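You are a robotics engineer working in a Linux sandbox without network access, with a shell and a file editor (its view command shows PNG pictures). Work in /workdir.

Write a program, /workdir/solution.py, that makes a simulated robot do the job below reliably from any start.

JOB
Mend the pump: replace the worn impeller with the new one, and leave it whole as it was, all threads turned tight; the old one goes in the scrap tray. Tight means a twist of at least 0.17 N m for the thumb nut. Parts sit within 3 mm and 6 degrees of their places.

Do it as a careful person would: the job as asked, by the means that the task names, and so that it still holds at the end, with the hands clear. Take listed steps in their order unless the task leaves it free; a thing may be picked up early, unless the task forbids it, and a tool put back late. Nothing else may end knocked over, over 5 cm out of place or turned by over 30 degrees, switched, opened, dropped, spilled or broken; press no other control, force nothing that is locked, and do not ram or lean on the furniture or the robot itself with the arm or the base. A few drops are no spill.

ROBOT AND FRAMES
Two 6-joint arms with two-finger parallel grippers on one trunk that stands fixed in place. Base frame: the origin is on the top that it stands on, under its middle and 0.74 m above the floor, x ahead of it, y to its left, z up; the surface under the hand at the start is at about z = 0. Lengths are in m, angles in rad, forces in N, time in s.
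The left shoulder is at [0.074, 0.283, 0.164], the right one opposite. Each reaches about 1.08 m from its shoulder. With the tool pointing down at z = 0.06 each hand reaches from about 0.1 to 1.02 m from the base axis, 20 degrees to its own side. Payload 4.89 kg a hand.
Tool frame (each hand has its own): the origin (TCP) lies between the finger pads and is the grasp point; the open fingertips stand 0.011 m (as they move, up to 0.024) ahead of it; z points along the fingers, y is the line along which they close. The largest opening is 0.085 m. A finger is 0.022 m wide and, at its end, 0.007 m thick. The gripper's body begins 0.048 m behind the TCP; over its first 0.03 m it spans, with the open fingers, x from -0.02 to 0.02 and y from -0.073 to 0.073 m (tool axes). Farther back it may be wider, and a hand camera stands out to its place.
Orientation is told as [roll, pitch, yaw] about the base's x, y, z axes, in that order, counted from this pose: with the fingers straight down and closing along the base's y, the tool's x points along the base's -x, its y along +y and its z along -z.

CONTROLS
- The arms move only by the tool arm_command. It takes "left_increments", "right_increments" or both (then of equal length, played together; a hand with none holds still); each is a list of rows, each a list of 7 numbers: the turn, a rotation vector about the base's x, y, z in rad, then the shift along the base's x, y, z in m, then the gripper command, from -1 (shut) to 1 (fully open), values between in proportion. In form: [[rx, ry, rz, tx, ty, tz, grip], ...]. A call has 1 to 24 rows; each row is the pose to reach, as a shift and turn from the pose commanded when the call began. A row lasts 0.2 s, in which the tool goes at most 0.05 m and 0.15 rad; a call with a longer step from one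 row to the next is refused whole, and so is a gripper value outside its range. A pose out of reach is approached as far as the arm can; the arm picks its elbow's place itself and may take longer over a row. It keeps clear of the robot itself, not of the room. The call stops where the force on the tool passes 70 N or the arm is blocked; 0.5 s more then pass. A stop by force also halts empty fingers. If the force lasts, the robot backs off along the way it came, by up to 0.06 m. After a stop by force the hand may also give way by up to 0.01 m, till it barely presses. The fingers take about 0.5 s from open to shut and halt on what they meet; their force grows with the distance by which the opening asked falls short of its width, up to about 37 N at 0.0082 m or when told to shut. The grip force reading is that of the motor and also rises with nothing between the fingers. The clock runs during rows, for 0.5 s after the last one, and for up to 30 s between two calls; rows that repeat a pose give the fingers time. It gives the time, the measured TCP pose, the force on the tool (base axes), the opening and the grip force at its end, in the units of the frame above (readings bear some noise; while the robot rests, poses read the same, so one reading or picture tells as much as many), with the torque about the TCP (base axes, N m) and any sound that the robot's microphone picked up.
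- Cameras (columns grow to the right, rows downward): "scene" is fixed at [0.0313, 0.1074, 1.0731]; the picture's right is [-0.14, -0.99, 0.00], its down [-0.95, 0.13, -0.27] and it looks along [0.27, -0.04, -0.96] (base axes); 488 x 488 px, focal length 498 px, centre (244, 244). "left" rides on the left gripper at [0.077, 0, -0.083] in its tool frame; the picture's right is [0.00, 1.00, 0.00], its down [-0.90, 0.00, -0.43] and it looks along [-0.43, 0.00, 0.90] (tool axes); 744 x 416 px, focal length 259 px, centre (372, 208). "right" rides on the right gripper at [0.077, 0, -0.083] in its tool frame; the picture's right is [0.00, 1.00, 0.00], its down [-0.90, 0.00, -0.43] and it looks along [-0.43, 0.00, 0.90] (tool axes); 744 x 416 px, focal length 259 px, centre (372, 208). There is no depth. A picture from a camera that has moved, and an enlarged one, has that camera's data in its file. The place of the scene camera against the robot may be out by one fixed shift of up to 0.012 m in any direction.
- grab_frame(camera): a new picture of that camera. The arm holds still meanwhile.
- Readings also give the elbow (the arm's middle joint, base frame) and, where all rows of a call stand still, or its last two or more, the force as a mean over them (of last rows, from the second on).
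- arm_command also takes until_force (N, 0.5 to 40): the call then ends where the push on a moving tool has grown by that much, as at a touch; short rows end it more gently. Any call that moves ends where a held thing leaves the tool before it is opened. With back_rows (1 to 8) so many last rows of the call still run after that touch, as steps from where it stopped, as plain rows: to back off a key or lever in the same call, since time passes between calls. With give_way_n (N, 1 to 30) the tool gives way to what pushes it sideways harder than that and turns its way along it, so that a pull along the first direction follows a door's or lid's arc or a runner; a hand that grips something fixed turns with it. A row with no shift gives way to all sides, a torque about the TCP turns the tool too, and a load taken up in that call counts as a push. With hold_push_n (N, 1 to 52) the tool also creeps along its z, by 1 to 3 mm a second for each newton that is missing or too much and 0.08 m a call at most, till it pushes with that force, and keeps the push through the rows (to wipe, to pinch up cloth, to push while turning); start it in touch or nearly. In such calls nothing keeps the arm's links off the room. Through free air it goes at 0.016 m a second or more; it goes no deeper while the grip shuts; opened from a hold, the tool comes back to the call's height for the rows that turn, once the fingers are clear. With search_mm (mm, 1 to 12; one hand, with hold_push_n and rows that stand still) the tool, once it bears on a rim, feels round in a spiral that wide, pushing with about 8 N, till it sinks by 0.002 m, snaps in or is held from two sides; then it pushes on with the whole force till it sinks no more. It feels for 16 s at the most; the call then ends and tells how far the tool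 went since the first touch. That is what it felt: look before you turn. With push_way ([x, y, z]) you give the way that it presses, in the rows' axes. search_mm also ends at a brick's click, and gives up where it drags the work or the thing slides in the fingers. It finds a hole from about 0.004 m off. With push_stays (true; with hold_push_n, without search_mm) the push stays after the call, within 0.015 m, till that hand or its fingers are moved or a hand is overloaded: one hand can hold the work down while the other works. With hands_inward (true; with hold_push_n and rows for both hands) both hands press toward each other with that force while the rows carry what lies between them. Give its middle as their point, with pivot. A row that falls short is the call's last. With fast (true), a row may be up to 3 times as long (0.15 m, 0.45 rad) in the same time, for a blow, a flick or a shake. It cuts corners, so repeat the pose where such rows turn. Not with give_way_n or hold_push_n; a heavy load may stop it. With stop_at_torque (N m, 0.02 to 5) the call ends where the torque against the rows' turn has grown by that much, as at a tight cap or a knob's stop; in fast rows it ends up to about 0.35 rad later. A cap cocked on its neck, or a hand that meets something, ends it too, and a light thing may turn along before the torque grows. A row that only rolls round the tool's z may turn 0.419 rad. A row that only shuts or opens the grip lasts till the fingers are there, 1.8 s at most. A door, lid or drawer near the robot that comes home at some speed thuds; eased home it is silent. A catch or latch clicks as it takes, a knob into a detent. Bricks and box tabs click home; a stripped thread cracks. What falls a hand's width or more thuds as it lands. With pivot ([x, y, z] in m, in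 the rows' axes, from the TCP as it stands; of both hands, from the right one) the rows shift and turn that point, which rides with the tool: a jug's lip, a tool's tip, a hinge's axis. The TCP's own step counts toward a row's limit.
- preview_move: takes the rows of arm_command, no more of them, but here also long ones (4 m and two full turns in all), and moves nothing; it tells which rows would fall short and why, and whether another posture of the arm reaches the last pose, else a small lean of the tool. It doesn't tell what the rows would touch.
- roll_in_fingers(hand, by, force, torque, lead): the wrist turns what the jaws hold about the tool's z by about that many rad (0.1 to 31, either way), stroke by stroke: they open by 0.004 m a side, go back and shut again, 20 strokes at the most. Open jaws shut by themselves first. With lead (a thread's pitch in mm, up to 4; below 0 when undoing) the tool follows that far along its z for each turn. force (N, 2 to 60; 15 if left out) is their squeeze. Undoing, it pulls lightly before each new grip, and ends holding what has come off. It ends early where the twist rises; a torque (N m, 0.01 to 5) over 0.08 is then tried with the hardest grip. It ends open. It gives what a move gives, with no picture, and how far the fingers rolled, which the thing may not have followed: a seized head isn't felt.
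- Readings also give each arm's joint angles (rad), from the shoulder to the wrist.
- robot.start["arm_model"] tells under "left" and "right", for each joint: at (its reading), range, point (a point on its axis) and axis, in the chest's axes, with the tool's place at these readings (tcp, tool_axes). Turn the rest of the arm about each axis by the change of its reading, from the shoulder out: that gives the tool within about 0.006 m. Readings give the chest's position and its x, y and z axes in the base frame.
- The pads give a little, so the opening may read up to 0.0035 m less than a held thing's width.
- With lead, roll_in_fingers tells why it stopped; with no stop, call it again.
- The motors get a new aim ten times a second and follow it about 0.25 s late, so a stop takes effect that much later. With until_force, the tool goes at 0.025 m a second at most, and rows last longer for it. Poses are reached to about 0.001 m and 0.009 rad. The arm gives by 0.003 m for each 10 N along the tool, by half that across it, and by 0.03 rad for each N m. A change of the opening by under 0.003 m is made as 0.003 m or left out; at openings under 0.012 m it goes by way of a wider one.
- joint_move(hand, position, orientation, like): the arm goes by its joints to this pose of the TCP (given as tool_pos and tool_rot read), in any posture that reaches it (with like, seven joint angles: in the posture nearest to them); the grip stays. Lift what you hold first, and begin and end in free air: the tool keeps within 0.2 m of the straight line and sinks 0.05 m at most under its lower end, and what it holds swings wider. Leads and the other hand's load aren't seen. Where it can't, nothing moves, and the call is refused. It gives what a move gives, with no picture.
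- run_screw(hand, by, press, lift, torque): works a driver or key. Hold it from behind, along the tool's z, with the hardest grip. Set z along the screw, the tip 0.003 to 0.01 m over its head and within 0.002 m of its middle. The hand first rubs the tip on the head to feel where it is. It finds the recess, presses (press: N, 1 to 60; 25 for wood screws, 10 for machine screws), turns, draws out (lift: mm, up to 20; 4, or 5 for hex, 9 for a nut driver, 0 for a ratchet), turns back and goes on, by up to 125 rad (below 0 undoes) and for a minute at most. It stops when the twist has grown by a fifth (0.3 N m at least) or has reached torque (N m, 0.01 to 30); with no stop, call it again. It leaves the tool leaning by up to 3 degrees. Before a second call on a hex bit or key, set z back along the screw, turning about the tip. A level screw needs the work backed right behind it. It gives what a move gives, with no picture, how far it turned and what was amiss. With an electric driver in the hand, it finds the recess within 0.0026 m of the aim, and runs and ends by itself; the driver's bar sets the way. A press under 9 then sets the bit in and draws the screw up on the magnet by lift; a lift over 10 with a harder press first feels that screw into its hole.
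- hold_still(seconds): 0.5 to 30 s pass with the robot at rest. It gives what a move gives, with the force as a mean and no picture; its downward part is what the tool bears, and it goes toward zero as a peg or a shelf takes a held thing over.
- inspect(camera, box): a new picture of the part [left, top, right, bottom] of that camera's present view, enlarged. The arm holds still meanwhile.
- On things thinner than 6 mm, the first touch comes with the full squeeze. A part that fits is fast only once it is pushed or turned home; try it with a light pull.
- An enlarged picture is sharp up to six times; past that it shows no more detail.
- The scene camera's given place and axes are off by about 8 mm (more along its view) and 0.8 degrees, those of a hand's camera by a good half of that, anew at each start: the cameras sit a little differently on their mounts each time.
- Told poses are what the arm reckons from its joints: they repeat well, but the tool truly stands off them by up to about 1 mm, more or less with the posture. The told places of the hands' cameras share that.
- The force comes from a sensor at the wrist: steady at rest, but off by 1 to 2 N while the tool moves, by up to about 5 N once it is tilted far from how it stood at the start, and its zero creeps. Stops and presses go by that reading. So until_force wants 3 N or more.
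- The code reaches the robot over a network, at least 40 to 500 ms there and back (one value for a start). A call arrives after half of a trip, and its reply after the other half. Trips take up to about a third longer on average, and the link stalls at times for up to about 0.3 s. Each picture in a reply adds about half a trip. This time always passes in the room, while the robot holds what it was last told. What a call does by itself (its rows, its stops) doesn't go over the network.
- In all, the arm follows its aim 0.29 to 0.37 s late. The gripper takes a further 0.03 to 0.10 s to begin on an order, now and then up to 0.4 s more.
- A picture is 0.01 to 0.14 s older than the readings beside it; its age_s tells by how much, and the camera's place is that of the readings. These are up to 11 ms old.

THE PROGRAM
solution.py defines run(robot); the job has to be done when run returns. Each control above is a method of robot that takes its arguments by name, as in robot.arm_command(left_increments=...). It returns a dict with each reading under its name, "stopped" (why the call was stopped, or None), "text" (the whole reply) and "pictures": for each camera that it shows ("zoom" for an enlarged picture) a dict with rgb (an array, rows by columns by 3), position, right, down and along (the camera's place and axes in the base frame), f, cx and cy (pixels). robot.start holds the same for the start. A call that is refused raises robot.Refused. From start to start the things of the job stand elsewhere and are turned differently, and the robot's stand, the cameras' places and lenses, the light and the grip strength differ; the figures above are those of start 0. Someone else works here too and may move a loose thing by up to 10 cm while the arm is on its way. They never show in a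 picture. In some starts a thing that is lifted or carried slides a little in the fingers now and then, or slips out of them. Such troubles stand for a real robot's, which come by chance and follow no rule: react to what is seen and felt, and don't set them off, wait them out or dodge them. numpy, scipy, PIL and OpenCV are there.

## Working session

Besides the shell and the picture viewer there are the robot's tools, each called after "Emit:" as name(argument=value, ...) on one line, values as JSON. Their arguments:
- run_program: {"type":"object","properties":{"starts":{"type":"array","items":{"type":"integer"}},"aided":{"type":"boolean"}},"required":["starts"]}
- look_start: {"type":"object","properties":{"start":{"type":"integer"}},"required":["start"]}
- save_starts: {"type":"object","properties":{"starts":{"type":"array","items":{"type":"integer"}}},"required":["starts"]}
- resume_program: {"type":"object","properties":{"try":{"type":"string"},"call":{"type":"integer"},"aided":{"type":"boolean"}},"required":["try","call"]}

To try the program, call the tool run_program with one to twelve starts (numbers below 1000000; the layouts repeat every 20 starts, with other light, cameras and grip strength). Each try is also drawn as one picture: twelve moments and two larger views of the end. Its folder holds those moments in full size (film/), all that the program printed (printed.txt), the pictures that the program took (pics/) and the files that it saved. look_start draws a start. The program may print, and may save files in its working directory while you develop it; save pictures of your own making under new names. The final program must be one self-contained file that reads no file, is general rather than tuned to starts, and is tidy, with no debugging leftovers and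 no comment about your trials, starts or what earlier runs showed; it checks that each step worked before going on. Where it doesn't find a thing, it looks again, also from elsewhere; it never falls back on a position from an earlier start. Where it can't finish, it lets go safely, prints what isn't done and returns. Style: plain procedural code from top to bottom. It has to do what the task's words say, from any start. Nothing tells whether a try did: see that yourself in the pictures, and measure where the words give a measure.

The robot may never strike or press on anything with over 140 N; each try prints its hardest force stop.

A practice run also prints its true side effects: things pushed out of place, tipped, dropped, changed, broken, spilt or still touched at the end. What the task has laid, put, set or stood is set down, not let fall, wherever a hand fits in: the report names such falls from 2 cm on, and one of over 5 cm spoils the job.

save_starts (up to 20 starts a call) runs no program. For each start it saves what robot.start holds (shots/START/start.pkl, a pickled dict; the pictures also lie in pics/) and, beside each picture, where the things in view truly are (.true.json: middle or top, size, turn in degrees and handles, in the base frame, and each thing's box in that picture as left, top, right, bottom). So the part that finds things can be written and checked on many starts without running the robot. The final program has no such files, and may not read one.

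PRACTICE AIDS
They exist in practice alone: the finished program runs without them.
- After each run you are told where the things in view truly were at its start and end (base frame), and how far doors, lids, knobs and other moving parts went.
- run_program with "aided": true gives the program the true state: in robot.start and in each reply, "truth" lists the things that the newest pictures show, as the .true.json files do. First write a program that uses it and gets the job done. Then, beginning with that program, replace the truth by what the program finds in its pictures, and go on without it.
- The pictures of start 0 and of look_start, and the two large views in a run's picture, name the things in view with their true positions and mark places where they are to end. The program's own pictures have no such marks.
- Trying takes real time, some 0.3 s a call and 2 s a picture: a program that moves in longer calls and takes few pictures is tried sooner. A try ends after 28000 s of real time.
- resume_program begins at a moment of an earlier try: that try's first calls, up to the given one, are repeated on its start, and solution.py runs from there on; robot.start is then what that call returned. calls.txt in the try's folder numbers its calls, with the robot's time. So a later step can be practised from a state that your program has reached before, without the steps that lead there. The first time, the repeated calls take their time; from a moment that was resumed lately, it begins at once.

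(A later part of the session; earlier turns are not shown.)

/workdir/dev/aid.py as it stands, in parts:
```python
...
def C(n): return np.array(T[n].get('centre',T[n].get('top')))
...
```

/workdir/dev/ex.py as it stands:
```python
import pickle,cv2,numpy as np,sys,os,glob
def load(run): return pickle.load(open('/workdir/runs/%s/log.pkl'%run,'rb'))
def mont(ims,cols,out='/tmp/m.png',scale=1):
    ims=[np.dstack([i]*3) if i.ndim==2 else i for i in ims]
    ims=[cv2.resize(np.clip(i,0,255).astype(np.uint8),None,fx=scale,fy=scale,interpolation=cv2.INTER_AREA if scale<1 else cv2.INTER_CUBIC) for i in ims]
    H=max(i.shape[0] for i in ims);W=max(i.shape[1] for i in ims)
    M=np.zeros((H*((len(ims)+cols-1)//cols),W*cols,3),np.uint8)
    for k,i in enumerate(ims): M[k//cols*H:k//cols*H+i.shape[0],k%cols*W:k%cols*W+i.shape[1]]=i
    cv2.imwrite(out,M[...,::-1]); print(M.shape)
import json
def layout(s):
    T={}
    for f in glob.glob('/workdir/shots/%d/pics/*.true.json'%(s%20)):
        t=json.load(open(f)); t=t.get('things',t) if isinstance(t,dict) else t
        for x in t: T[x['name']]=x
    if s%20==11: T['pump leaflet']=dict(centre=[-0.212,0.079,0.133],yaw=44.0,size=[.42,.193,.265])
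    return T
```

```bash
cd /workdir; ls runs/012_start5/pics | head -70 | tr '\n' ' '; df -h . | tail -1; du -sh runs; cat runs/012_start5/pics/$(ls runs/012_start5/pics | grep zoom | grep json | head -1); head -5 runs/012_start5/calls.txt | cut -c1-200; grep -n "pull\|park\|pinch" runs/014_start8/printed.txt | cut -c1-400;  grep "pressed\|tight\|break\|on stud\|^on[0-9]" runs/014_start8/printed.txt | cut -c1-400
```

```text
000_left.json 000_left.png 000_right.json 000_right.png 000_scene.json 000_scene.png 005_right.json 005_right.png 007_right.json 007_right.png 008_scene.json 008_scene.png 015_left.json 015_left.png 025_scene.json 025_scene.png 038_right.json 038_right.png 044_right.json 044_right.png 046_right.json 046_right.png 049_right.json 049_right.png 052_right.json 052_right.png 055_right.json 055_right.png 057_right.json 057_right.png 058_right.json 058_right.png 063_zoom.json 063_zoom.png 103_zoom.json 103_zoom.png 111_right.json 111_right.png 114_right.json 114_right.png 117_zoom.json 117_zoom.png 154_zoom.json 154_zoom.png 163_right.json 163_right.png 166_right.json 166_right.png 169_right.json 169_right.png 173_right.json 173_right.png 181_right.json 181_right.png 185_right.json 185_right.png 186_zoom.json 186_zoom.png 199_right.json 199_right.png 202_right.json 202_right.png 210_right.json 210_right.png 211_zoom.json 211_zoom.png 213_zoom.json 213_zoom.png 217_right.json 217_right.png /dev/vda        252G  3.0G   79G   4% /
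1.5G	runs
{"position": [0.3493, 0.1463, 0.313], "right": [0.9276, -0.3736, 0.0026], "down": [-0.3384, -0.8368, 0.4303], "along": [-0.1586, -0.4, -0.9027], "f": 674.4, "cx": 372.0, "cy": 176.8, "age_s": 0.034}1 2.3 s arm_command
2 3.3 s arm_command
3 7.4 s arm_command
4 7.4 s grab_frame
5 9.7 s arm_command
1:pinch t 69.9 [0.6648, 0.0157, 0.1106] [-0.005, -0.508, -1.127] F [1.8, -0.2, 1.4] T [0.2, 0.06, -0.03] o 0.013 g 55.1  
2:pull [(-2.6, None), (-4.4, None), (-7.6, None), (-9.5, None), (-13.3, None), (-15.6, None), (-19.1, None), (-20.8, None), (-23.1, None), (-24.1, None), (-26.0, None), (-0.4, 'pop')]
3:park t 101.3 [0.5002, -0.6001, 0.0832] [0.004, -0.001, -0.676] F [0.6, 0.0, 0.5] T [0.0, 0.09, 0.02] o 0.0299 g 54.7 stopped in row 9 (right hand): the force on the tool changed by as much as was asked; the commanded pose now lies on the row's line, as far along as t 
pressed t 142.9 [0.6568, -0.0568, 0.1944] [-0.002, -0.003, 0.354] F [-4.7, -2.6, 24.0] T [0.06, 0.26, -0.02] o 0.0227 g 54.4  
break [(-0.24, 24.7), (-0.24, 24.5), (-0.2, 24.5), (-0.18, 24.5), (-0.15, 24.2), (-0.12, 24.6), (-0.1, 24.4), (-0.09, 24.4), (-0.05, 24.9), (-0.02, 24.2), (-0.01, 24.5), (-0.02, 24.1)]
break [(-0.22, -0.2), (-0.14, 0.5), (-0.16, -0.2), (-0.12, -0.2), (-0.08, 0.1), (-0.1, -0.4), (-0.06, 0.0), (-0.04, 0.3), (-0.02, 0.1), (0.01, -0.1), (-0.01, 0.0), (-0.02, -0.1)]
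on stud t 267.1 [0.7236, -0.026, 0.2064] [-0.002, -0.001, -3.122] F [-1.2, 0.8, -1.4] T [0.07, 0.11, 0.01] o 0.0227 g 54.8 stopped in row 5 (right hand): the force on the tool changed by as much as was asked; the commanded pose now lies on the row's line, as far along as t 
on0 t 271.7 [0.7239, -0.0263, 0.2052] [-0.003, 0.005, -2.43] F [0.2, -0.3, -0.6] T [0.06, 0.13, 0.0] o 0.0223 g 54.7  
on1 t 283.8 [0.7226, -0.026, 0.2045] [0.002, -0.004, -2.43] F [0.6, 0.4, 0.2] T [0.01, 0.09, 0.02] o 0.0227 g 55.2  
on2 t 295.1 [0.7231, -0.0256, 0.2033] [0.002, 0.002, -2.443] F [3.0, -0.4, -0.1] T [0.07, 0.03, 0.01] o 0.0227 g 54.6  
on3 t 307.4 [0.7237, -0.0263, 0.2033] [0.0, 0.002, -2.436] F [2.9, 0.0, 1.8] T [0.05, 0.08, 0.02] o 0.0223 g 54.4  
on4 t 317.7 [0.7234, -0.0263, 0.202] [0.002, 0.007, -2.443] F [4.2, -0.6, -0.1] T [0.04, 0.14, 0.03] o 0.0227 g 55.0  
on5 t 328.5 [0.7236, -0.0263, 0.2016] [0.0, 0.002, -2.437] F [3.6, -2.8, 1.9] T [0.13, 0.1, 0.02] o 0.0227 g 54.8  
on6 t 340.2 [0.7238, -0.0262, 0.2015] [0.002, 0.0, -2.426] F [5.4, 0.1, 0.6] T [0.08, 0.0, 0.01] o 0.0227 g 54.8  
on7 t 351.9 [0.7226, -0.0264, 0.2039] [-0.005, 0.004, -2.444] F [0.8, 0.3, 2.9] T [0.0, 0.1, 0.02] o 0.0 g 40.3  
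on8 t 362.2 [0.7225, -0.0249, 0.2042] [-0.007, -0.002, -2.445] F [-0.4, 0.5, 2.9] T [0.08, 0.02, 0.05] o 0.0 g 43.9  
on9 t 373.4 [0.7226, -0.025, 0.2039] [-0.003, -0.002, -2.443] F [-0.3, 0.5, 2.8] T [0.1, 0.09, 0.02] o 0.0 g 44.6  
tight [0.17, 0.12, 0.2, 0.27, 0.3, 0.3, 0.24, 0.33, 0.36, 0.4, 0.35, 0.41, 0.4, 0.41, 0.46] 17.4
```

```bash
cd /workdir/dev; cat > p1_motion.py <<'E'
"""Mend the pump: strip it down, swap the impeller and build it up again."""
from types import SimpleNamespace

import cv2
import numpy as np
from scipy import ndimage, optimize
from scipy.spatial.distance import cdist
from scipy.spatial.transform import Rotation

SIDE = {"left": 1, "right": -1}
OTHER = {"left": "right", "right": "left"}
UP = np.array([0.0, 0.0, 1.0])
STILL = np.zeros(3)
FINGERS_DOWN = Rotation.from_rotvec([0.0, np.pi, 0.0])
TRAVEL_Z = 0.38
TWIST_LIMIT = 2.8

state = SimpleNamespace()


class Trouble(Exception):
    """A step did not work."""


# ---------------------------------------------------------------- poses
# A pose is (point, yaw, lean): the tool points down, turned by yaw, and is then tipped by the rotation
# vector lean. Its twist is its yaw counted from where the last wrist joint is centred.

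def wrap(angle, period=2 * np.pi):
    return (angle + period / 2) % period - period / 2


def heading(angle):
    return np.array([np.cos(angle), np.sin(angle)])


def bearing(vector):
    return np.arctan2(vector[1], vector[0])


def distance(a, b):
    return np.hypot(a[0] - b[0], a[1] - b[1])


def at(xy, z):
    return np.array([xy[0], xy[1], z])


def upright(xy, z, yaw):
    return at(xy, z), yaw, STILL


def attitude(yaw, lean):
    return Rotation.from_rotvec(lean) * Rotation.from_rotvec(UP * yaw) * FINGERS_DOWN


def lean_towards(direction):
    """The rotation vector that tips the vertical onto direction."""
    axis = np.cross(UP, direction)
    return axis * np.arctan2(np.linalg.norm(axis), direction[2]) / max(np.linalg.norm(axis), 1e-9)


def yaw_and_lean(rotation):
    lean = lean_towards(rotation.apply(-UP))
    return bearing((Rotation.from_rotvec(-lean) * rotation).apply([-1.0, 0.0, 0.0])), lean


def arm_base(hand):
    return np.array([0.06, 0.42 * SIDE[hand]])


def neutral_yaw(hand, point):
    reach = point[:2] - arm_base(hand)
    return bearing(reach) + SIDE[hand] * np.arcsin(min(1.0, 0.1333 / np.linalg.norm(reach)))


def nearest_yaw(hand, point, yaw, period=2 * np.pi):
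    """The equivalent of yaw that twists the wrist least."""
    return neutral_yaw(hand, point) + np.clip(wrap(yaw - neutral_yaw(hand, point), period), -TWIST_LIMIT, TWIST_LIMIT)


def reading(hand, name):
    return state.reply[hand + "_" + name]


def position(hand):
    return np.array(reading(hand, "tool_pos"))


def orientation(hand):
    return Rotation.from_euler("xyz", reading(hand, "tool_rot")) * FINGERS_DOWN


def pose_of(hand):
    yaw, lean = yaw_and_lean(orientation(hand))
    joints = reading(hand, "joint angles")
    rough = SIDE[hand] * (joints[6] - joints[0])
    return position(hand), rough + wrap(yaw - rough), lean


def tool_yaw(hand):
    return pose_of(hand)[1]


def twist(hand):
    return tool_yaw(hand) - neutral_yaw(hand, position(hand))


def upward_force(hand):
    return reading(hand, "wrist_force")[2]


def turning_torque(hand):
    return reading(hand, "torque")[2]


# ---------------------------------------------------------------- moves

def rows(hand, steps):
    return {hand + "_increments": [[*map(float, turn), *map(float, by), state.grip[hand]] for turn, by in steps]}


def send(hand, steps, **options):
    """Play (turn, shift) steps, counted from the present pose; tell why the arm stopped, if it did."""
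    state.reply = state.robot.arm_command(**rows(hand, steps), **options)
    return state.reply["stopped"]


def steps_to(hand, poses):
    back = orientation(hand).inv()
    return [((attitude(yaw, lean) * back).as_rotvec(), point - position(hand)) for point, yaw, lean in poses]


def arc(hand, start, end, count=None):
    """Poses from start to end along an arc round the arm's base; rows apart unless a count is given."""
    first, last = [np.array([distance(point, arm_base(hand)), bearing(point[:2] - arm_base(hand)), point[2], yaw, *lean])
                   for point, yaw, lean in (start, end)]
    change = last - first
    length = np.linalg.norm(change[:3] * [1, max(first[0], last[0]), 1])
    count = count or int(max(length / 0.045, np.linalg.norm(change[3:]) / 0.13)) + 1
    return [(at(arm_base(hand) + way[0] * heading(way[1]), way[2]), way[3], way[4:])
            for way in np.linspace(first, last, count + 1)[1:]]


def move(hand, pose):
    """Go to a pose through free air."""
    for _ in range(6):
        poses = arc(hand, pose_of(hand), pose)
        stopped = send(hand, steps_to(hand, poses[:24]))
        if stopped:
            raise Trouble(stopped)
        if len(poses) <= 24:
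            break
    if np.linalg.norm(position(hand) - pose[0]) > 0.012 or abs(tool_yaw(hand) - pose[1]) > 0.1:
        raise Trouble("the %s hand fell short of %s" % (hand, np.round(pose[0], 3)))


def settle(hand, pose):
    """Go to a pose and take out what error is left."""
    for _ in range(4):
        move(hand, pose)
        if distance(position(hand), pose[0]) < 0.00025:
            break


def shift(hand, by, step=0.02, **options):
    count = int(np.clip(np.ceil(np.linalg.norm(by) / step), 1, 24))
    return send(hand, [(STILL, by * k / count) for k in range(1, count + 1)], **options)


def roll(hand, angle, rise=0.0, step=0.4, **options):
    count = int(np.clip(np.ceil(abs(angle) / step), 1, 24))
    return send(hand, [(UP * angle * k / count, UP * rise * k / count) for k in range(1, count + 1)], **options)


def feel_to(hand, point, force=4.0):
    """Creep to a point till something is felt; tell how far short the hand ended."""
    shift(hand, point - position(hand), step=0.003, until_force=force)
    return np.linalg.norm(point - position(hand))


def touch_down(hand, lowest, force=4.0):
    """Sink till something is felt, to lowest at the most; give the height reached."""
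    feel_to(hand, at(position(hand), lowest), force)
    return position(hand)[2]


def jaws(hand, width):
    state.grip[hand] = float(np.clip(width / 0.0425 - 1, -1, 1))
    send(hand, [(STILL, STILL)])
    return reading(hand, "opening")


def rise(hand, z=TRAVEL_Z):
    if position(hand)[2] < z - 0.01:
        move(hand, upright(position(hand), z, tool_yaw(hand)))


def travel(hand, xy, yaw, z=TRAVEL_Z):
    rise(hand, z)
    move(hand, upright(xy, z, yaw))


def rest(hand):
    corner = np.array([0.45, 0.52 * SIDE[hand]])
    if distance(position(hand), corner) > 0.02 or position(hand)[2] < 0.48:
        rise(hand)
        move(hand, upright(corner, 0.5, neutral_yaw(hand, corner)))


# ---------------------------------------------------------------- keeping clear
# Arms and obstacles are both modelled as balls: rows of (x, y, z, radius).

HAND_BALLS = np.array([[0, 0.03, -0.055, 0.03], [0, -0.03, -0.055, 0.03],
                       [0.08, 0.012, -0.095, 0.035], [0.08, -0.012, -0.095, 0.035]])


def rod(start, end, radius, count=12):
    return np.linspace([*start, radius], [*end, radius], count)


def arm_balls(hand, pose):
    """The arm from the shoulder to the hand camera."""
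    point, turn = pose[0], attitude(*pose[1:])
    along = turn.apply(UP)
    wrist = point - 0.242 * along
    swing = neutral_yaw(hand, wrist)
    ahead, inward = at(heading(swing), 0.0), at(heading(swing - SIDE[hand] * np.pi / 2), 0.0)
    link = np.cross(inward, along) * SIDE[hand]
    bend = wrist - 0.0997 * link / np.linalg.norm(link)
    shoulder, knuckle = at(arm_base(hand), 0.164), bend - 0.1333 * inward
    span = np.linalg.norm(knuckle - shoulder)
    raised = np.arctan2(knuckle[2] - shoulder[2], (knuckle - shoulder) @ ahead)
    raised += np.arccos(min(1.0, (0.425 ** 2 + span ** 2 - 0.3922 ** 2) / (2 * 0.425 * span)))
    elbow = shoulder + 0.425 * (ahead * np.cos(raised) + UP * np.sin(raised))
    return np.vstack([rod(shoulder + 0.137 * inward, elbow + 0.137 * inward, 0.055), rod(elbow, knuckle, 0.045),
                      rod(knuckle, bend, 0.045, 4), rod(bend, wrist, 0.045, 4), rod(wrist, point - 0.09 * along, 0.045, 5),
                      np.c_[point + turn.apply(HAND_BALLS[:, :3]), HAND_BALLS[:, 3]]])


def gap(balls, others):
    return (cdist(balls[:, :3], others[:, :3]) - balls[:, 3:] - others[:, 3]).min()


def obstacles(pump=True):
    """The leaflet, the trunk, the strainer where it is put aside, and the pump."""
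    balls = [rod(*state.leaflet[[side, 2 + side]] * [[1 - k], [1]] , 0.0) for side in () for k in ()]
    for foot in (0, 4):
        for k in np.linspace(0, 1, 14):
            balls.append(rod(*(state.leaflet[foot:foot + 2] * (1 - k) + state.leaflet[2:4] * k), 0.006, 18))
    balls.append(rod(UP * 0.02, UP * 0.5, 0.04))
    balls += [rod(at(part.xy, 0.02), at(part.xy, 0.03), 0.06, 2) for part in state.aside if part.name == "strainer"]
    if pump:
        balls.append(rod(at(state.pump.xy, 0.03), at(state.pump.xy, 0.125), 0.06, 4))
    return np.vstack(balls)


def room(hand, pose, pump=True):
    """How far the arm at a pose is from the nearest obstacle."""
    return gap(arm_balls(hand, pose), obstacles(pump))


def can_go(hand, *poses):
    """Whether the arm can get through these poses one after another without meeting the robot itself."""
    path = [pose_of(hand)]
    for pose in poses:
        path += arc(hand, path[-1], pose, min(6, 24 // len(poses)))
    return "would fall short" not in state.robot.preview_move(**rows(hand, steps_to(hand, path[1:])))["text"]


def can_reach(hand, pose):
    """Whether the arm can travel to above a pose and come down onto it."""
    return can_go(hand, upright(position(hand), max(position(hand)[2], TRAVEL_Z), tool_yaw(hand)),
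                  upright(pose[0], TRAVEL_Z, pose[1]), pose)


E
sed -i '/for side in () for k in ()/c\    balls = []' p1_motion.py
cat > p2_vision.py <<'E'
# ---------------------------------------------------------------- pictures

MAT_COLOUR = np.array([110.0, 142.0, 127.0])
# Ranges of hue (degrees), saturation and value, after balancing on the mat.
TINTS = {"mat": ((125, 180), (0.12, 0.6), (0.15, 9)), "white": ((0, 360), (-1, 0.13), (0.6, 9)),
         "grey": ((0, 360), (-1, 0.12), (0.42, 9)), "black": ((0, 360), (-1, 0.3), (0, 0.42)),
         "blue": ((195, 230), (0.45, 2), (0.15, 9)), "red": ((342, 368), (0.33, 2), (0.15, 9)),
         "orange": ((8, 33), (0.3, 2), (0.15, 9)), "brass": ((37, 62), (0.3, 2), (0.25, 9))}


def mount_of(camera, picture):
    """Where a camera sits on its hand; for the scene camera, in the room."""
    turn = Rotation.from_matrix(np.array([picture["right"], picture["down"], picture["along"]]).T)
    if camera not in SIDE:
        return np.array(picture["position"]), turn
    back = orientation(camera).inv()
    return back.apply(picture["position"] - position(camera)), back * turn


def bare_view(camera, picture):
    return SimpleNamespace(camera=camera, poses={hand: pose_of(hand) for hand in SIDE}, focal=picture["f"],
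                           middle=np.array([picture["cx"], picture["cy"]]) - 0.5)


def make_view(camera, picture):
    """A picture balanced on the mat's colour, with the poses of the hands."""
    view, image = bare_view(camera, picture), picture["rgb"].astype(np.float32)
    hue, saturation, value = cv2.split(cv2.cvtColor(image / 255, cv2.COLOR_RGB2HSV))
    mat = (hue > 115) & (hue < 182) & (saturation > 0.1) & (value > 0.15)
    if mat.mean() > 0.1:
        state.gain[camera] = (MAT_COLOUR / np.median(image[mat], axis=0)).astype(np.float32)
    view.hsv = cv2.cvtColor(cv2.GaussianBlur(image * state.gain[camera], (0, 0), 0.6) / 255, cv2.COLOR_RGB2HSV)
    return view


def photo(camera):
    return make_view(camera, state.robot.grab_frame(camera=camera)["pictures"][camera])


def close_up(hand, point, half):
    """An enlarged picture of what lies within half of a point."""
    lens = state.robot.start["pictures"][hand]
    pixels = project(bare_view(hand, lens), sheet(point, point[2], half, half).reshape(-1, 3))
    size = np.array(lens["rgb"].shape[1::-1])
    low = np.clip(pixels.min(axis=0), 0, size - 70)
    box = np.r_[low, np.clip(pixels.max(axis=0), low + 70, size)].astype(int).tolist()
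    return make_view(hand, state.robot.inspect(camera=hand, box=box)["pictures"]["zoom"])


def camera_pose(view, mount=None):
    offset, turn = mount or state.mount[view.camera]
    if view.camera not in SIDE:
        return offset, turn
    point, yaw, lean = view.poses[view.camera]
    return point + attitude(yaw, lean).apply(offset), attitude(yaw, lean) * turn


def project(view, points, mount=None):
    place, turn = camera_pose(view, mount)
    local = (points - place) @ turn.as_matrix()
    return view.middle + view.focal * local[..., :2] / np.maximum(local[..., 2:], 1e-3)


def layer(view, name):
    """A picture's brightness ("light", as a logarithm), or where it shows one of the tints."""
    if name == "light":
        return np.log(view.hsv[..., 2] + 0.05)
    low, high = np.array(TINTS[name]).T
    return np.all((view.hsv - low) % 360 < high - low, axis=2).astype(np.float32)


def sample(view, values, points, outside=None):
    """The values of a layer at a sheet of points in the room."""
    outside = float(values.mean()) if outside is None else outside
    return cv2.remap(values, project(view, points).astype(np.float32), None, cv2.INTER_LINEAR, borderValue=outside)


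def sheet(centre, z, half, cell):
    """A level square of points; its first index runs along x, its second along y."""
    steps = np.arange(-round(half / cell), round(half / cell) + 1) * cell
    x, y = np.meshgrid(centre[0] + steps, centre[1] + steps, indexing="ij")
    return np.dstack([x, y, np.full_like(x, z)])


def ring_mean(values, inner, outer, cell):
    """For each cell, the mean of the values between two radii round it."""
    steps = np.arange(-int(outer / cell) - 1, int(outer / cell) + 2)
    radius = np.hypot(*np.meshgrid(steps, steps))
    ring = np.clip(outer / cell - radius + 0.5, 0, 1) - (np.clip(inner / cell - radius + 0.5, 0, 1) if inner else 0)
    return cv2.filter2D(values, -1, (ring / ring.sum()).astype(np.float32))


def peak(scores):
    return np.unravel_index(np.argmax(scores), scores.shape)


def outline(view, corners, shrink=1):
    """The pixels that a convex body covers."""
    mask = np.zeros(np.array(view.hsv.shape[:2]) // shrink, np.uint8)
    pixels = np.clip(project(view, corners) / shrink, -2000, 2000)
    return cv2.fillConvexPoly(mask, cv2.convexHull((pixels * 16).astype(np.int32)), 1, shift=4)


# ---------------------------------------------------------------- the table

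TABLE_CELL = 0.005
# The leaflet is a tent card; its corners as (towards the reader, along the fold, up).
TENT = np.array([(u, v, z) for u, z in ((0.0965, 0.0), (-0.06, 0.265), (-0.0965, 0.0)) for v in (-0.21, 0.21)])


def table_sheet(z):
    return sheet((0.3, 0.0), z, 0.9, TABLE_CELL)


def hidden_by_robot(view):
    """The pixels that show the arms or the dark fingers."""
    mask = (view.hsv[..., 2] < 0.22).astype(np.uint8)
    place, turn = camera_pose(view)
    for hand, pose in view.poses.items():
        for ball in arm_balls(hand, pose)[:24 if hand == view.camera else None]:
            if (ball[:3] - place) @ turn.apply(UP) > 0.1:
                mask |= outline(view, ball[:3] + 1.15 * ball[3] * np.vstack([np.eye(3), -np.eye(3)]))
    return mask > 0


def seen_share(views, colour, z):
    """For each table cell, the share of the views that show that colour at that height over it."""
    shares = [sample(view, np.where(view.hidden, np.float32("nan"), layer(view, colour)), table_sheet(z), np.nan)
              for view in views]
    return (np.nansum(shares, axis=0) / (np.isfinite(shares).sum(axis=0) + 0.5)).astype(np.float32)


def find_mat(views):
    """The table cells within the mat's border."""
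    labels, _ = ndimage.label(ndimage.binary_opening(seen_share(views, "mat", 0.0) > 0.3, iterations=3))
    mat = ((labels > 0) & (np.bincount(labels.ravel())[labels] * TABLE_CELL ** 2 > 0.04)).astype(np.uint8)
    if not mat.any():
        raise Trouble("the mat was not found")
    return cv2.fillConvexPoly(mat, cv2.convexHull(cv2.findNonZero(mat)), 1) > 0


def find_leaflet(views, mat):
    """Fit the tent card's outline to the white paper in all views; give its corners."""
    papers = [(1.5 * layer(view, "white") - 1.5 * layer(view, "mat") - 0.5) * ~view.hidden for view in views]
    small = [cv2.resize(paper, np.array(paper.shape[::-1]) // 4, interpolation=cv2.INTER_AREA) for paper in papers]

    def corners(guess):
        return Rotation.from_rotvec(UP * guess[2]).apply(TENT) + at(guess, 0.0)

    def misfit(guess):
        return -sum(float((outline(view, corners(guess), 4) * paper).sum()) for view, paper in zip(views, small))

    level = table_sheet(0.1)
    votes = sum(sample(view, paper, level, 0.0) for view, paper in zip(views, papers))
    middle = level[peak(np.where(mat, ndimage.gaussian_filter(votes, 0.05 / TABLE_CELL), -np.inf))]
    guesses = [at(xy, yaw) for xy in sheet(middle, 0.0, 0.12, 0.06).reshape(-1, 3) for yaw in np.arange(16) * np.pi / 8]
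    fits = [minimise(misfit, guess, [0.03, 0.03, 0.2]) for guess in sorted(guesses, key=misfit)[:6]]
    return corners(min(fits, key=misfit))


def minimise(cost, guess, steps):
    simplex = guess + np.vstack([np.zeros(len(steps)), np.diag(steps)])
    options = {"initial_simplex": simplex, "xatol": min(steps) / 30, "fatol": np.inf}
    return optimize.minimize(cost, guess, method="Nelder-Mead", options=options).x


def find_patch(views, mat, colour, z, radius):
    """Where on the mat the views agree on a lone patch of that colour at that height, or None."""
    votes = seen_share(views, colour, z)
    scores = ring_mean(votes, 0, radius, TABLE_CELL) - 2 * ring_mean(votes, 1.6 * radius, 2.4 * radius, TABLE_CELL)
    scores *= ndimage.binary_erosion(mat, iterations=6)
    state.score = scores.max(); state.scores=scores #DEV
    return table_sheet(z)[peak(scores)][:2] if scores.max() > 0.15 else None


def read_table(views):
    """Find the leaflet and the bare mat; give where the pump, the tray and the new impeller are."""
    for view in views:
        view.hidden = hidden_by_robot(view)
    mat = find_mat(views)
    state.leaflet = find_leaflet(views, mat)
    state.bare = mat & ndimage.binary_closing(seen_share(views, "mat", 0.0) > 0.5)
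    pump = find_patch(views, mat, "blue", 0.188, 0.05)
    for view in views:
        view.hidden |= outline(view, state.leaflet) > 0
    return pump, find_patch(views, mat, "red", 0.01, 0.06), find_patch(views, mat, "orange", 0.018, 0.02)


E
cat > p3_parts.py <<'E'
# ---------------------------------------------------------------- parts seen from close by

# A pattern is the least score that counts and its rings: (layer, inner radius, outer radius, weight).
STRAINER_RIM = (0.3, [("blue", 0.0455, 0.0505, 1), ("blue", 0.0525, 0.056, -1), ("blue", 0.036, 0.043, -0.5)])
FLANGE = (0.4, [("grey", 0.046, 0.053, 1), ("grey", 0.056, 0.061, -1)])
GASKET = (0.15, [("light", 0.0254, 0.0262, -1), ("light", 0.0244, 0.0251, 0.5), ("light", 0.0266, 0.0273, 0.5)])
NUT_FACE = (1.0, [("brass", 0.004, 0.0105, 1), ("brass", 0.016, 0.022, -1),
                  ("light", 0.0032, 0.006, 0.5), ("light", 0, 0.0026, -0.5)])
COVER_PLATE = (0.45, [("black", 0, 0.027, 1), ("black", 0.047, 0.056, -1)])
IMPELLER_DISC = (0.5, [("orange", 0, 0.022, 1), ("orange", 0.027, 0.035, -1)])
HUB_FACE = (0.7, [("orange", 0.0035, 0.012, 0.7), ("light", 0.003, 0.0055, 0.7), ("light", 0, 0.0023, -0.7)])
TRAY = (0.5, [("red", 0, 0.075, 1)])

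# Heights on the pump, and how far the studs stand from its axis.
SPOUT_Z, FLANGE_Z, GASKET_Z, NUT_TOP = 0.099, 0.129, 0.150, 0.180
STUD_RADIUS = 0.036


def locate(view, pattern, guess, reach):
    """The middle of a round thing that lies at the height of guess and within reach of it, or None."""
    least, rings = pattern
    layers = {name: layer(view, name) for name, *_ in rings}
    coarse = max(0.0004, reach / 130)
    for cell, half in ((coarse, reach), (0.0002, 2 * coarse)):
        points = sheet(guess, guess[2], half, cell)
        scores = np.zeros(points.shape[:2])
        for name, inner, outer, weight in rings:
            edge = int(outer / cell) + 2
            values = sample(view, layers[name], sheet(guess, guess[2], (len(points) // 2 + edge) * cell, cell))
            scores += weight * ring_mean(values, inner, outer, cell)[edge:-edge, edge:-edge]
        if guess[2] < 0.1 and reach > 0.05:
            scores -= 9 * sample(view, outline(view, state.leaflet).astype(np.float32), points, 1.0)
        guess = points[peak(scores)]
    note("locate", pattern, scores.max(), guess) #DEV
    return guess if scores.max() > least else None


def cover_edge(grown):
    """Points round the cover's plate, whose outline is stretched over three circles."""
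    angles = np.linspace(0, 2 * np.pi, 180, endpoint=False)
    support = np.maximum(0.028, STUD_RADIUS * np.abs(np.cos(angles)) + 0.009) + grown
    radii = (support / np.maximum(np.cos(angles[:, None] - angles), 1e-6)).min(axis=1)
    return radii * np.exp(1j * angles)


def locate_cover(view, guess):
    """The cover's middle and the heading of its long axis, from the step in brightness round its edge, or None."""
    cell, half = 0.0003, 0.063
    light = cv2.GaussianBlur(sample(view, layer(view, "light"), sheet(guess, guess[2], half, cell)), (0, 0), 1.5)
    edges = np.array([cover_edge(-0.0012), cover_edge(0.0012)])

    def misfit(fit):
        points = (edges * np.exp(1j * fit[2]) + complex(fit[0] + half, fit[1] + half)) / cell
        inside, outside = ndimage.map_coordinates(light, [points.real, points.imag], order=1, mode="nearest")
        return -np.tanh(2 * (outside - inside)).mean()

    guesses = [at(xy, yaw) for xy in sheet((0, 0), 0.0, 0.009, 0.0015).reshape(-1, 3) for yaw in np.arange(30) * np.pi / 30]
    fit = minimise(misfit, min(guesses, key=misfit), [0.001, 0.001, 0.03])
    note("cover", -misfit(fit), guess + at(fit, 0.0), np.degrees(fit[2])) #DEV
    return (guess + at(fit, 0.0), fit[2]) if misfit(fit) < -0.25 else None


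def locate_spout(views, centre):
    """The heading of the pale stub that sticks out of the pump's side, or None."""
    angles = np.linspace(-np.pi, np.pi, 720, endpoint=False)
    radii = np.linspace(0.060, 0.065, 6)[:, None]
    points = np.dstack([centre[0] + radii * np.cos(angles), centre[1] + radii * np.sin(angles),
                        np.full((len(radii), len(angles)), SPOUT_Z)])
    total, weight = 0.0, 0.3
    for view in views:
        pale = sample(view, layer(view, "grey"), points).mean(axis=0)
        stub = ndimage.uniform_filter1d(pale, 29, mode="wrap")
        stub -= np.maximum(np.roll(stub, 29), np.roll(stub, -29)) / 2 + (np.roll(stub, 29) + np.roll(stub, -29)) / 4
        in_sight = np.clip(((camera_pose(view)[0][:2] - centre[:2]) @ heading(angles) - 0.01) / 0.03, 0, 1)
        total, weight = total + stub * in_sight, weight + in_sight
    scores = ndimage.gaussian_filter1d(total / weight, 3, mode="wrap")
    note("spout", scores.max(), np.degrees(angles[np.argmax(scores)])) #DEV
    state.scores = scores #DEV
    return angles[np.argmax(scores)] if scores.max() > 0.3 else None


def crossing(views, points):
    """Where the lines of sight from the views through these points meet."""
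    matrix, target = np.zeros((3, 3)), np.zeros(3)
    for view, point in zip(views, points):
        ray = point - camera_pose(view)[0]
        across = np.eye(3) - np.outer(ray, ray) / (ray @ ray)
        matrix, target = matrix + across, target + across @ point
    return np.linalg.solve(matrix, target)


def fit_mount(hand, sightings, marks):
    """Correct a hand camera's mount so that all sightings (view, index of the mark, pixel) agree."""
    offset, turn = state.mount[hand]

    def mount(x):
        return offset + x[:3], turn * Rotation.from_rotvec(x[3:6])

    def moved(x):
        return [mark + at(by, 0.0) for mark, by in zip(marks, x[6:].reshape(-1, 2))]

    def errors(x):
        misses = [(project(view, moved(x)[k], mount(x)) - pixel) * 250 / view.focal for view, k, pixel in sightings]
        return np.concatenate([*misses, x[:3] * 40, x[3:6] * 10])

    fit = optimize.least_squares(errors, np.zeros(6 + 2 * len(marks)), loss="soft_l1", f_scale=0.3, x_scale=0.01)
    state.mount[hand] = mount(fit.x)
    note("mount", hand, len(sightings), np.median(np.abs(fit.fun[:-6])), np.abs(fit.fun[:-6]).max(), fit.x[:6] * 1000) #DEV
    return moved(fit.x)


E
cat > off.py <<'E'
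from ex import *
import glob,time
NOTES=[]
def note(*a): NOTES.append(a)
def use(*parts):
    g=globals()
    exec(compile(''.join(open('/workdir/dev/'+p).read() for p in parts),'parts','exec'),g)
use('p1_motion.py','p2_vision.py','p3_parts.py')
np.set_printoptions(linewidth=220,suppress=True)
def mk(l):
    state.reply=l['read']
    if l['hand']=='scene': state.mount['scene']=mount_of('scene',l['pic'])
    v=make_view(l['hand'],l['pic']); v.image=l['pic']['rgb']*state.gain[l['hand']]; return v
def nominal():
    state.mount={h:(np.array([0.077,0,-0.0831]),Rotation.from_euler('xyz',[-0.4448,0,np.pi/2])) for h in SIDE}
    state.gain={h:np.ones(3,np.float32) for h in ('left','right','scene')}
def truth(L):
    T={}
    for l in L:
        for x in l['truth'] or []: T[x['name']]=x
    return T
def surveys(): return [os.path.basename(r) for r in sorted(glob.glob('/workdir/runs/01[78]_start*'),key=lambda r:int(r.split('start')[1]))]
def rect(v,c,z,half,n=300): return sample(v,v.image,sheet(c,z,half,2*half/n),0)
def cal(L,tag='cal',pattern=NUT_FACE,name='thumb nut',z=0.18):
    nominal(); S=[]; C=[l for l in L if l['tag']==tag]; h=C[0]['hand']
    N=[at(x['centre'],z) for x in C[0]['truth'] if x['name']==name]
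    for l in C:
        v=mk(l)
        for k,n in enumerate(N):
            p=locate(v,pattern,n,0.03)
            if p is not None: S.append((v,k,project(v,p)))
    return h,fit_mount(h,S,N),N
E
cat > t5.py <<'E'
from off import *
for r in surveys()+['013_start11','014_start8','014_start3']:
    L=load(r); T={**layout(int(r.split('start')[1])),**truth(L[:11])}; nominal(); t=time.time()
    V=[mk(l) for l in L if l['tag'] in('survey','scene')]
    P=read_table(V); s2=state.scores.copy(); s2[np.linalg.norm(table_sheet(0)[...,:2]-P[2],axis=2)<0.05]=0
    lf=T.get('pump leaflet',dict(centre=[.277,.01,.133],yaw=93)); c=state.leaflet[[0,1,4,5]].mean(0); d=state.leaflet[0]-state.leaflet[4]
    print(r,'leaf',np.round((c-lf['centre'])[:2]*1000),round(np.degrees(wrap(np.arctan2(d[1],d[0])-np.radians(lf['yaw']-90)))),end='')
    for p,n in zip(P,('pump strainer','scrap','new impeller')): print('',np.round((p-T[n].get('centre',T[n].get('top'))[:2])*1000),end='')
    print(' or %.2f %.2f'%(state.score,s2.max()),end=' ')
    NOTES.clear(); h,m,N=cal(L,'strainer',STRAINER_RIM,'pump strainer',0.185); sc=np.round([n[2] for n in NOTES[:-1]],2)
    sp=locate_spout([mk(l) for l in L if l['tag']=='strainer'],m[0]); s=state.scores; s2=np.roll(s,-np.argmax(s))[40:-40].max()
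    print('strainer',np.round((m[0]-N[0])[:2]*1000,1),sc,'spout %.2f %.2f'%(s.max(),s2),None if sp is None else round(np.degrees(wrap(sp-np.radians(T['pump strainer']['yaw']+90))),1),' %.1fs'%(time.time()-t))
E
python t5.py
```

```text
017_start20 leaf [1. 4.] -1 [3. 1.] [-2. -3.] [-1.  1.] or 0.86 0.05 
numpy/_core/fromnumeric.py:3860: RuntimeWarning: Mean of empty slice.
  return _methods._mean(a, axis=axis, dtype=dtype,
numpy/_core/_methods.py:144: RuntimeWarning: invalid value encountered in scalar divide
  ret = ret.dtype.type(ret / rcount)
Traceback (most recent call last):
  File "/workdir/dev/t5.py", line 10, in <module>
    NOTES.clear(); h,m,N=cal(L,'strainer',STRAINER_RIM,'pump strainer',0.185); sc=np.round([n[2] for n in NOTES[:-1]],2)
                         ~~~^^^^^^^^^^^^^^^^^^^^^^^^^^^^^^^^^^^^^^^^^^^^^^^^^
  File "/workdir/dev/off.py", line 32, in cal
    return h,fit_mount(h,S,N),N
             ~~~~~~~~~^^^^^^^
  File "parts", line 572, in fit_mount
ValueError: zero-size array to reduction operation maximum which has no identity
```

```bash
cd /workdir/dev; sed -i "s/for x in C\[0\]\['truth'\] if x\['name'\]==name\]/for x in max([c['truth'] for c in C]+([L[0]['truth'],L[3]['truth'],L[6]['truth']] if tag!='cal' else []),key=lambda t:sum(x['name']==name for x in t)) if x['name']==name]/" off.py; python t5.py 2>&1 | tail -25; python - <<'E'
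from off import *
L=load('017_start20'); nominal()
for l in L[7:]:
    print(locate(mk(l),STRAINER_RIM,np.array([.207,.064,.185]),0.03),NOTES[-1][2:])
E
```

```text
numpy/_core/fromnumeric.py:3860: RuntimeWarning: Mean of empty slice.
  return _methods._mean(a, axis=axis, dtype=dtype,
numpy/_core/_methods.py:144: RuntimeWarning: invalid value encountered in scalar divide
  ret = ret.dtype.type(ret / rcount)
017_start20 leaf [1. 4.] -1 [3. 1.] [-2. -3.] [-1.  1.] or 0.86 0.05 Traceback (most recent call last):
  File "/workdir/dev/t5.py", line 10, in <module>
    NOTES.clear(); h,m,N=cal(L,'strainer',STRAINER_RIM,'pump strainer',0.185); sc=np.round([n[2] for n in NOTES[:-1]],2)
                         ~~~^^^^^^^^^^^^^^^^^^^^^^^^^^^^^^^^^^^^^^^^^^^^^^^^^
  File "/workdir/dev/off.py", line 32, in cal
    return h,fit_mount(h,S,N),N
             ~~~~~~~~~^^^^^^^
  File "parts", line 572, in fit_mount
    return umr_maximum(a, axis, None, out, keepdims, initial, where)
ValueError: zero-size array to reduction operation maximum which has no identity
None (np.float64(0.1274740993976593), array([0.2024, 0.0662, 0.185 ]))
None (np.float64(0.2623668313026428), array([0.206 , 0.0616, 0.185 ]))
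None (np.float64(0.14632810652256012), array([0.2124, 0.0652, 0.185 ]))
None (np.float64(0.2586418688297272), array([0.2076, 0.0672, 0.185 ]))
```

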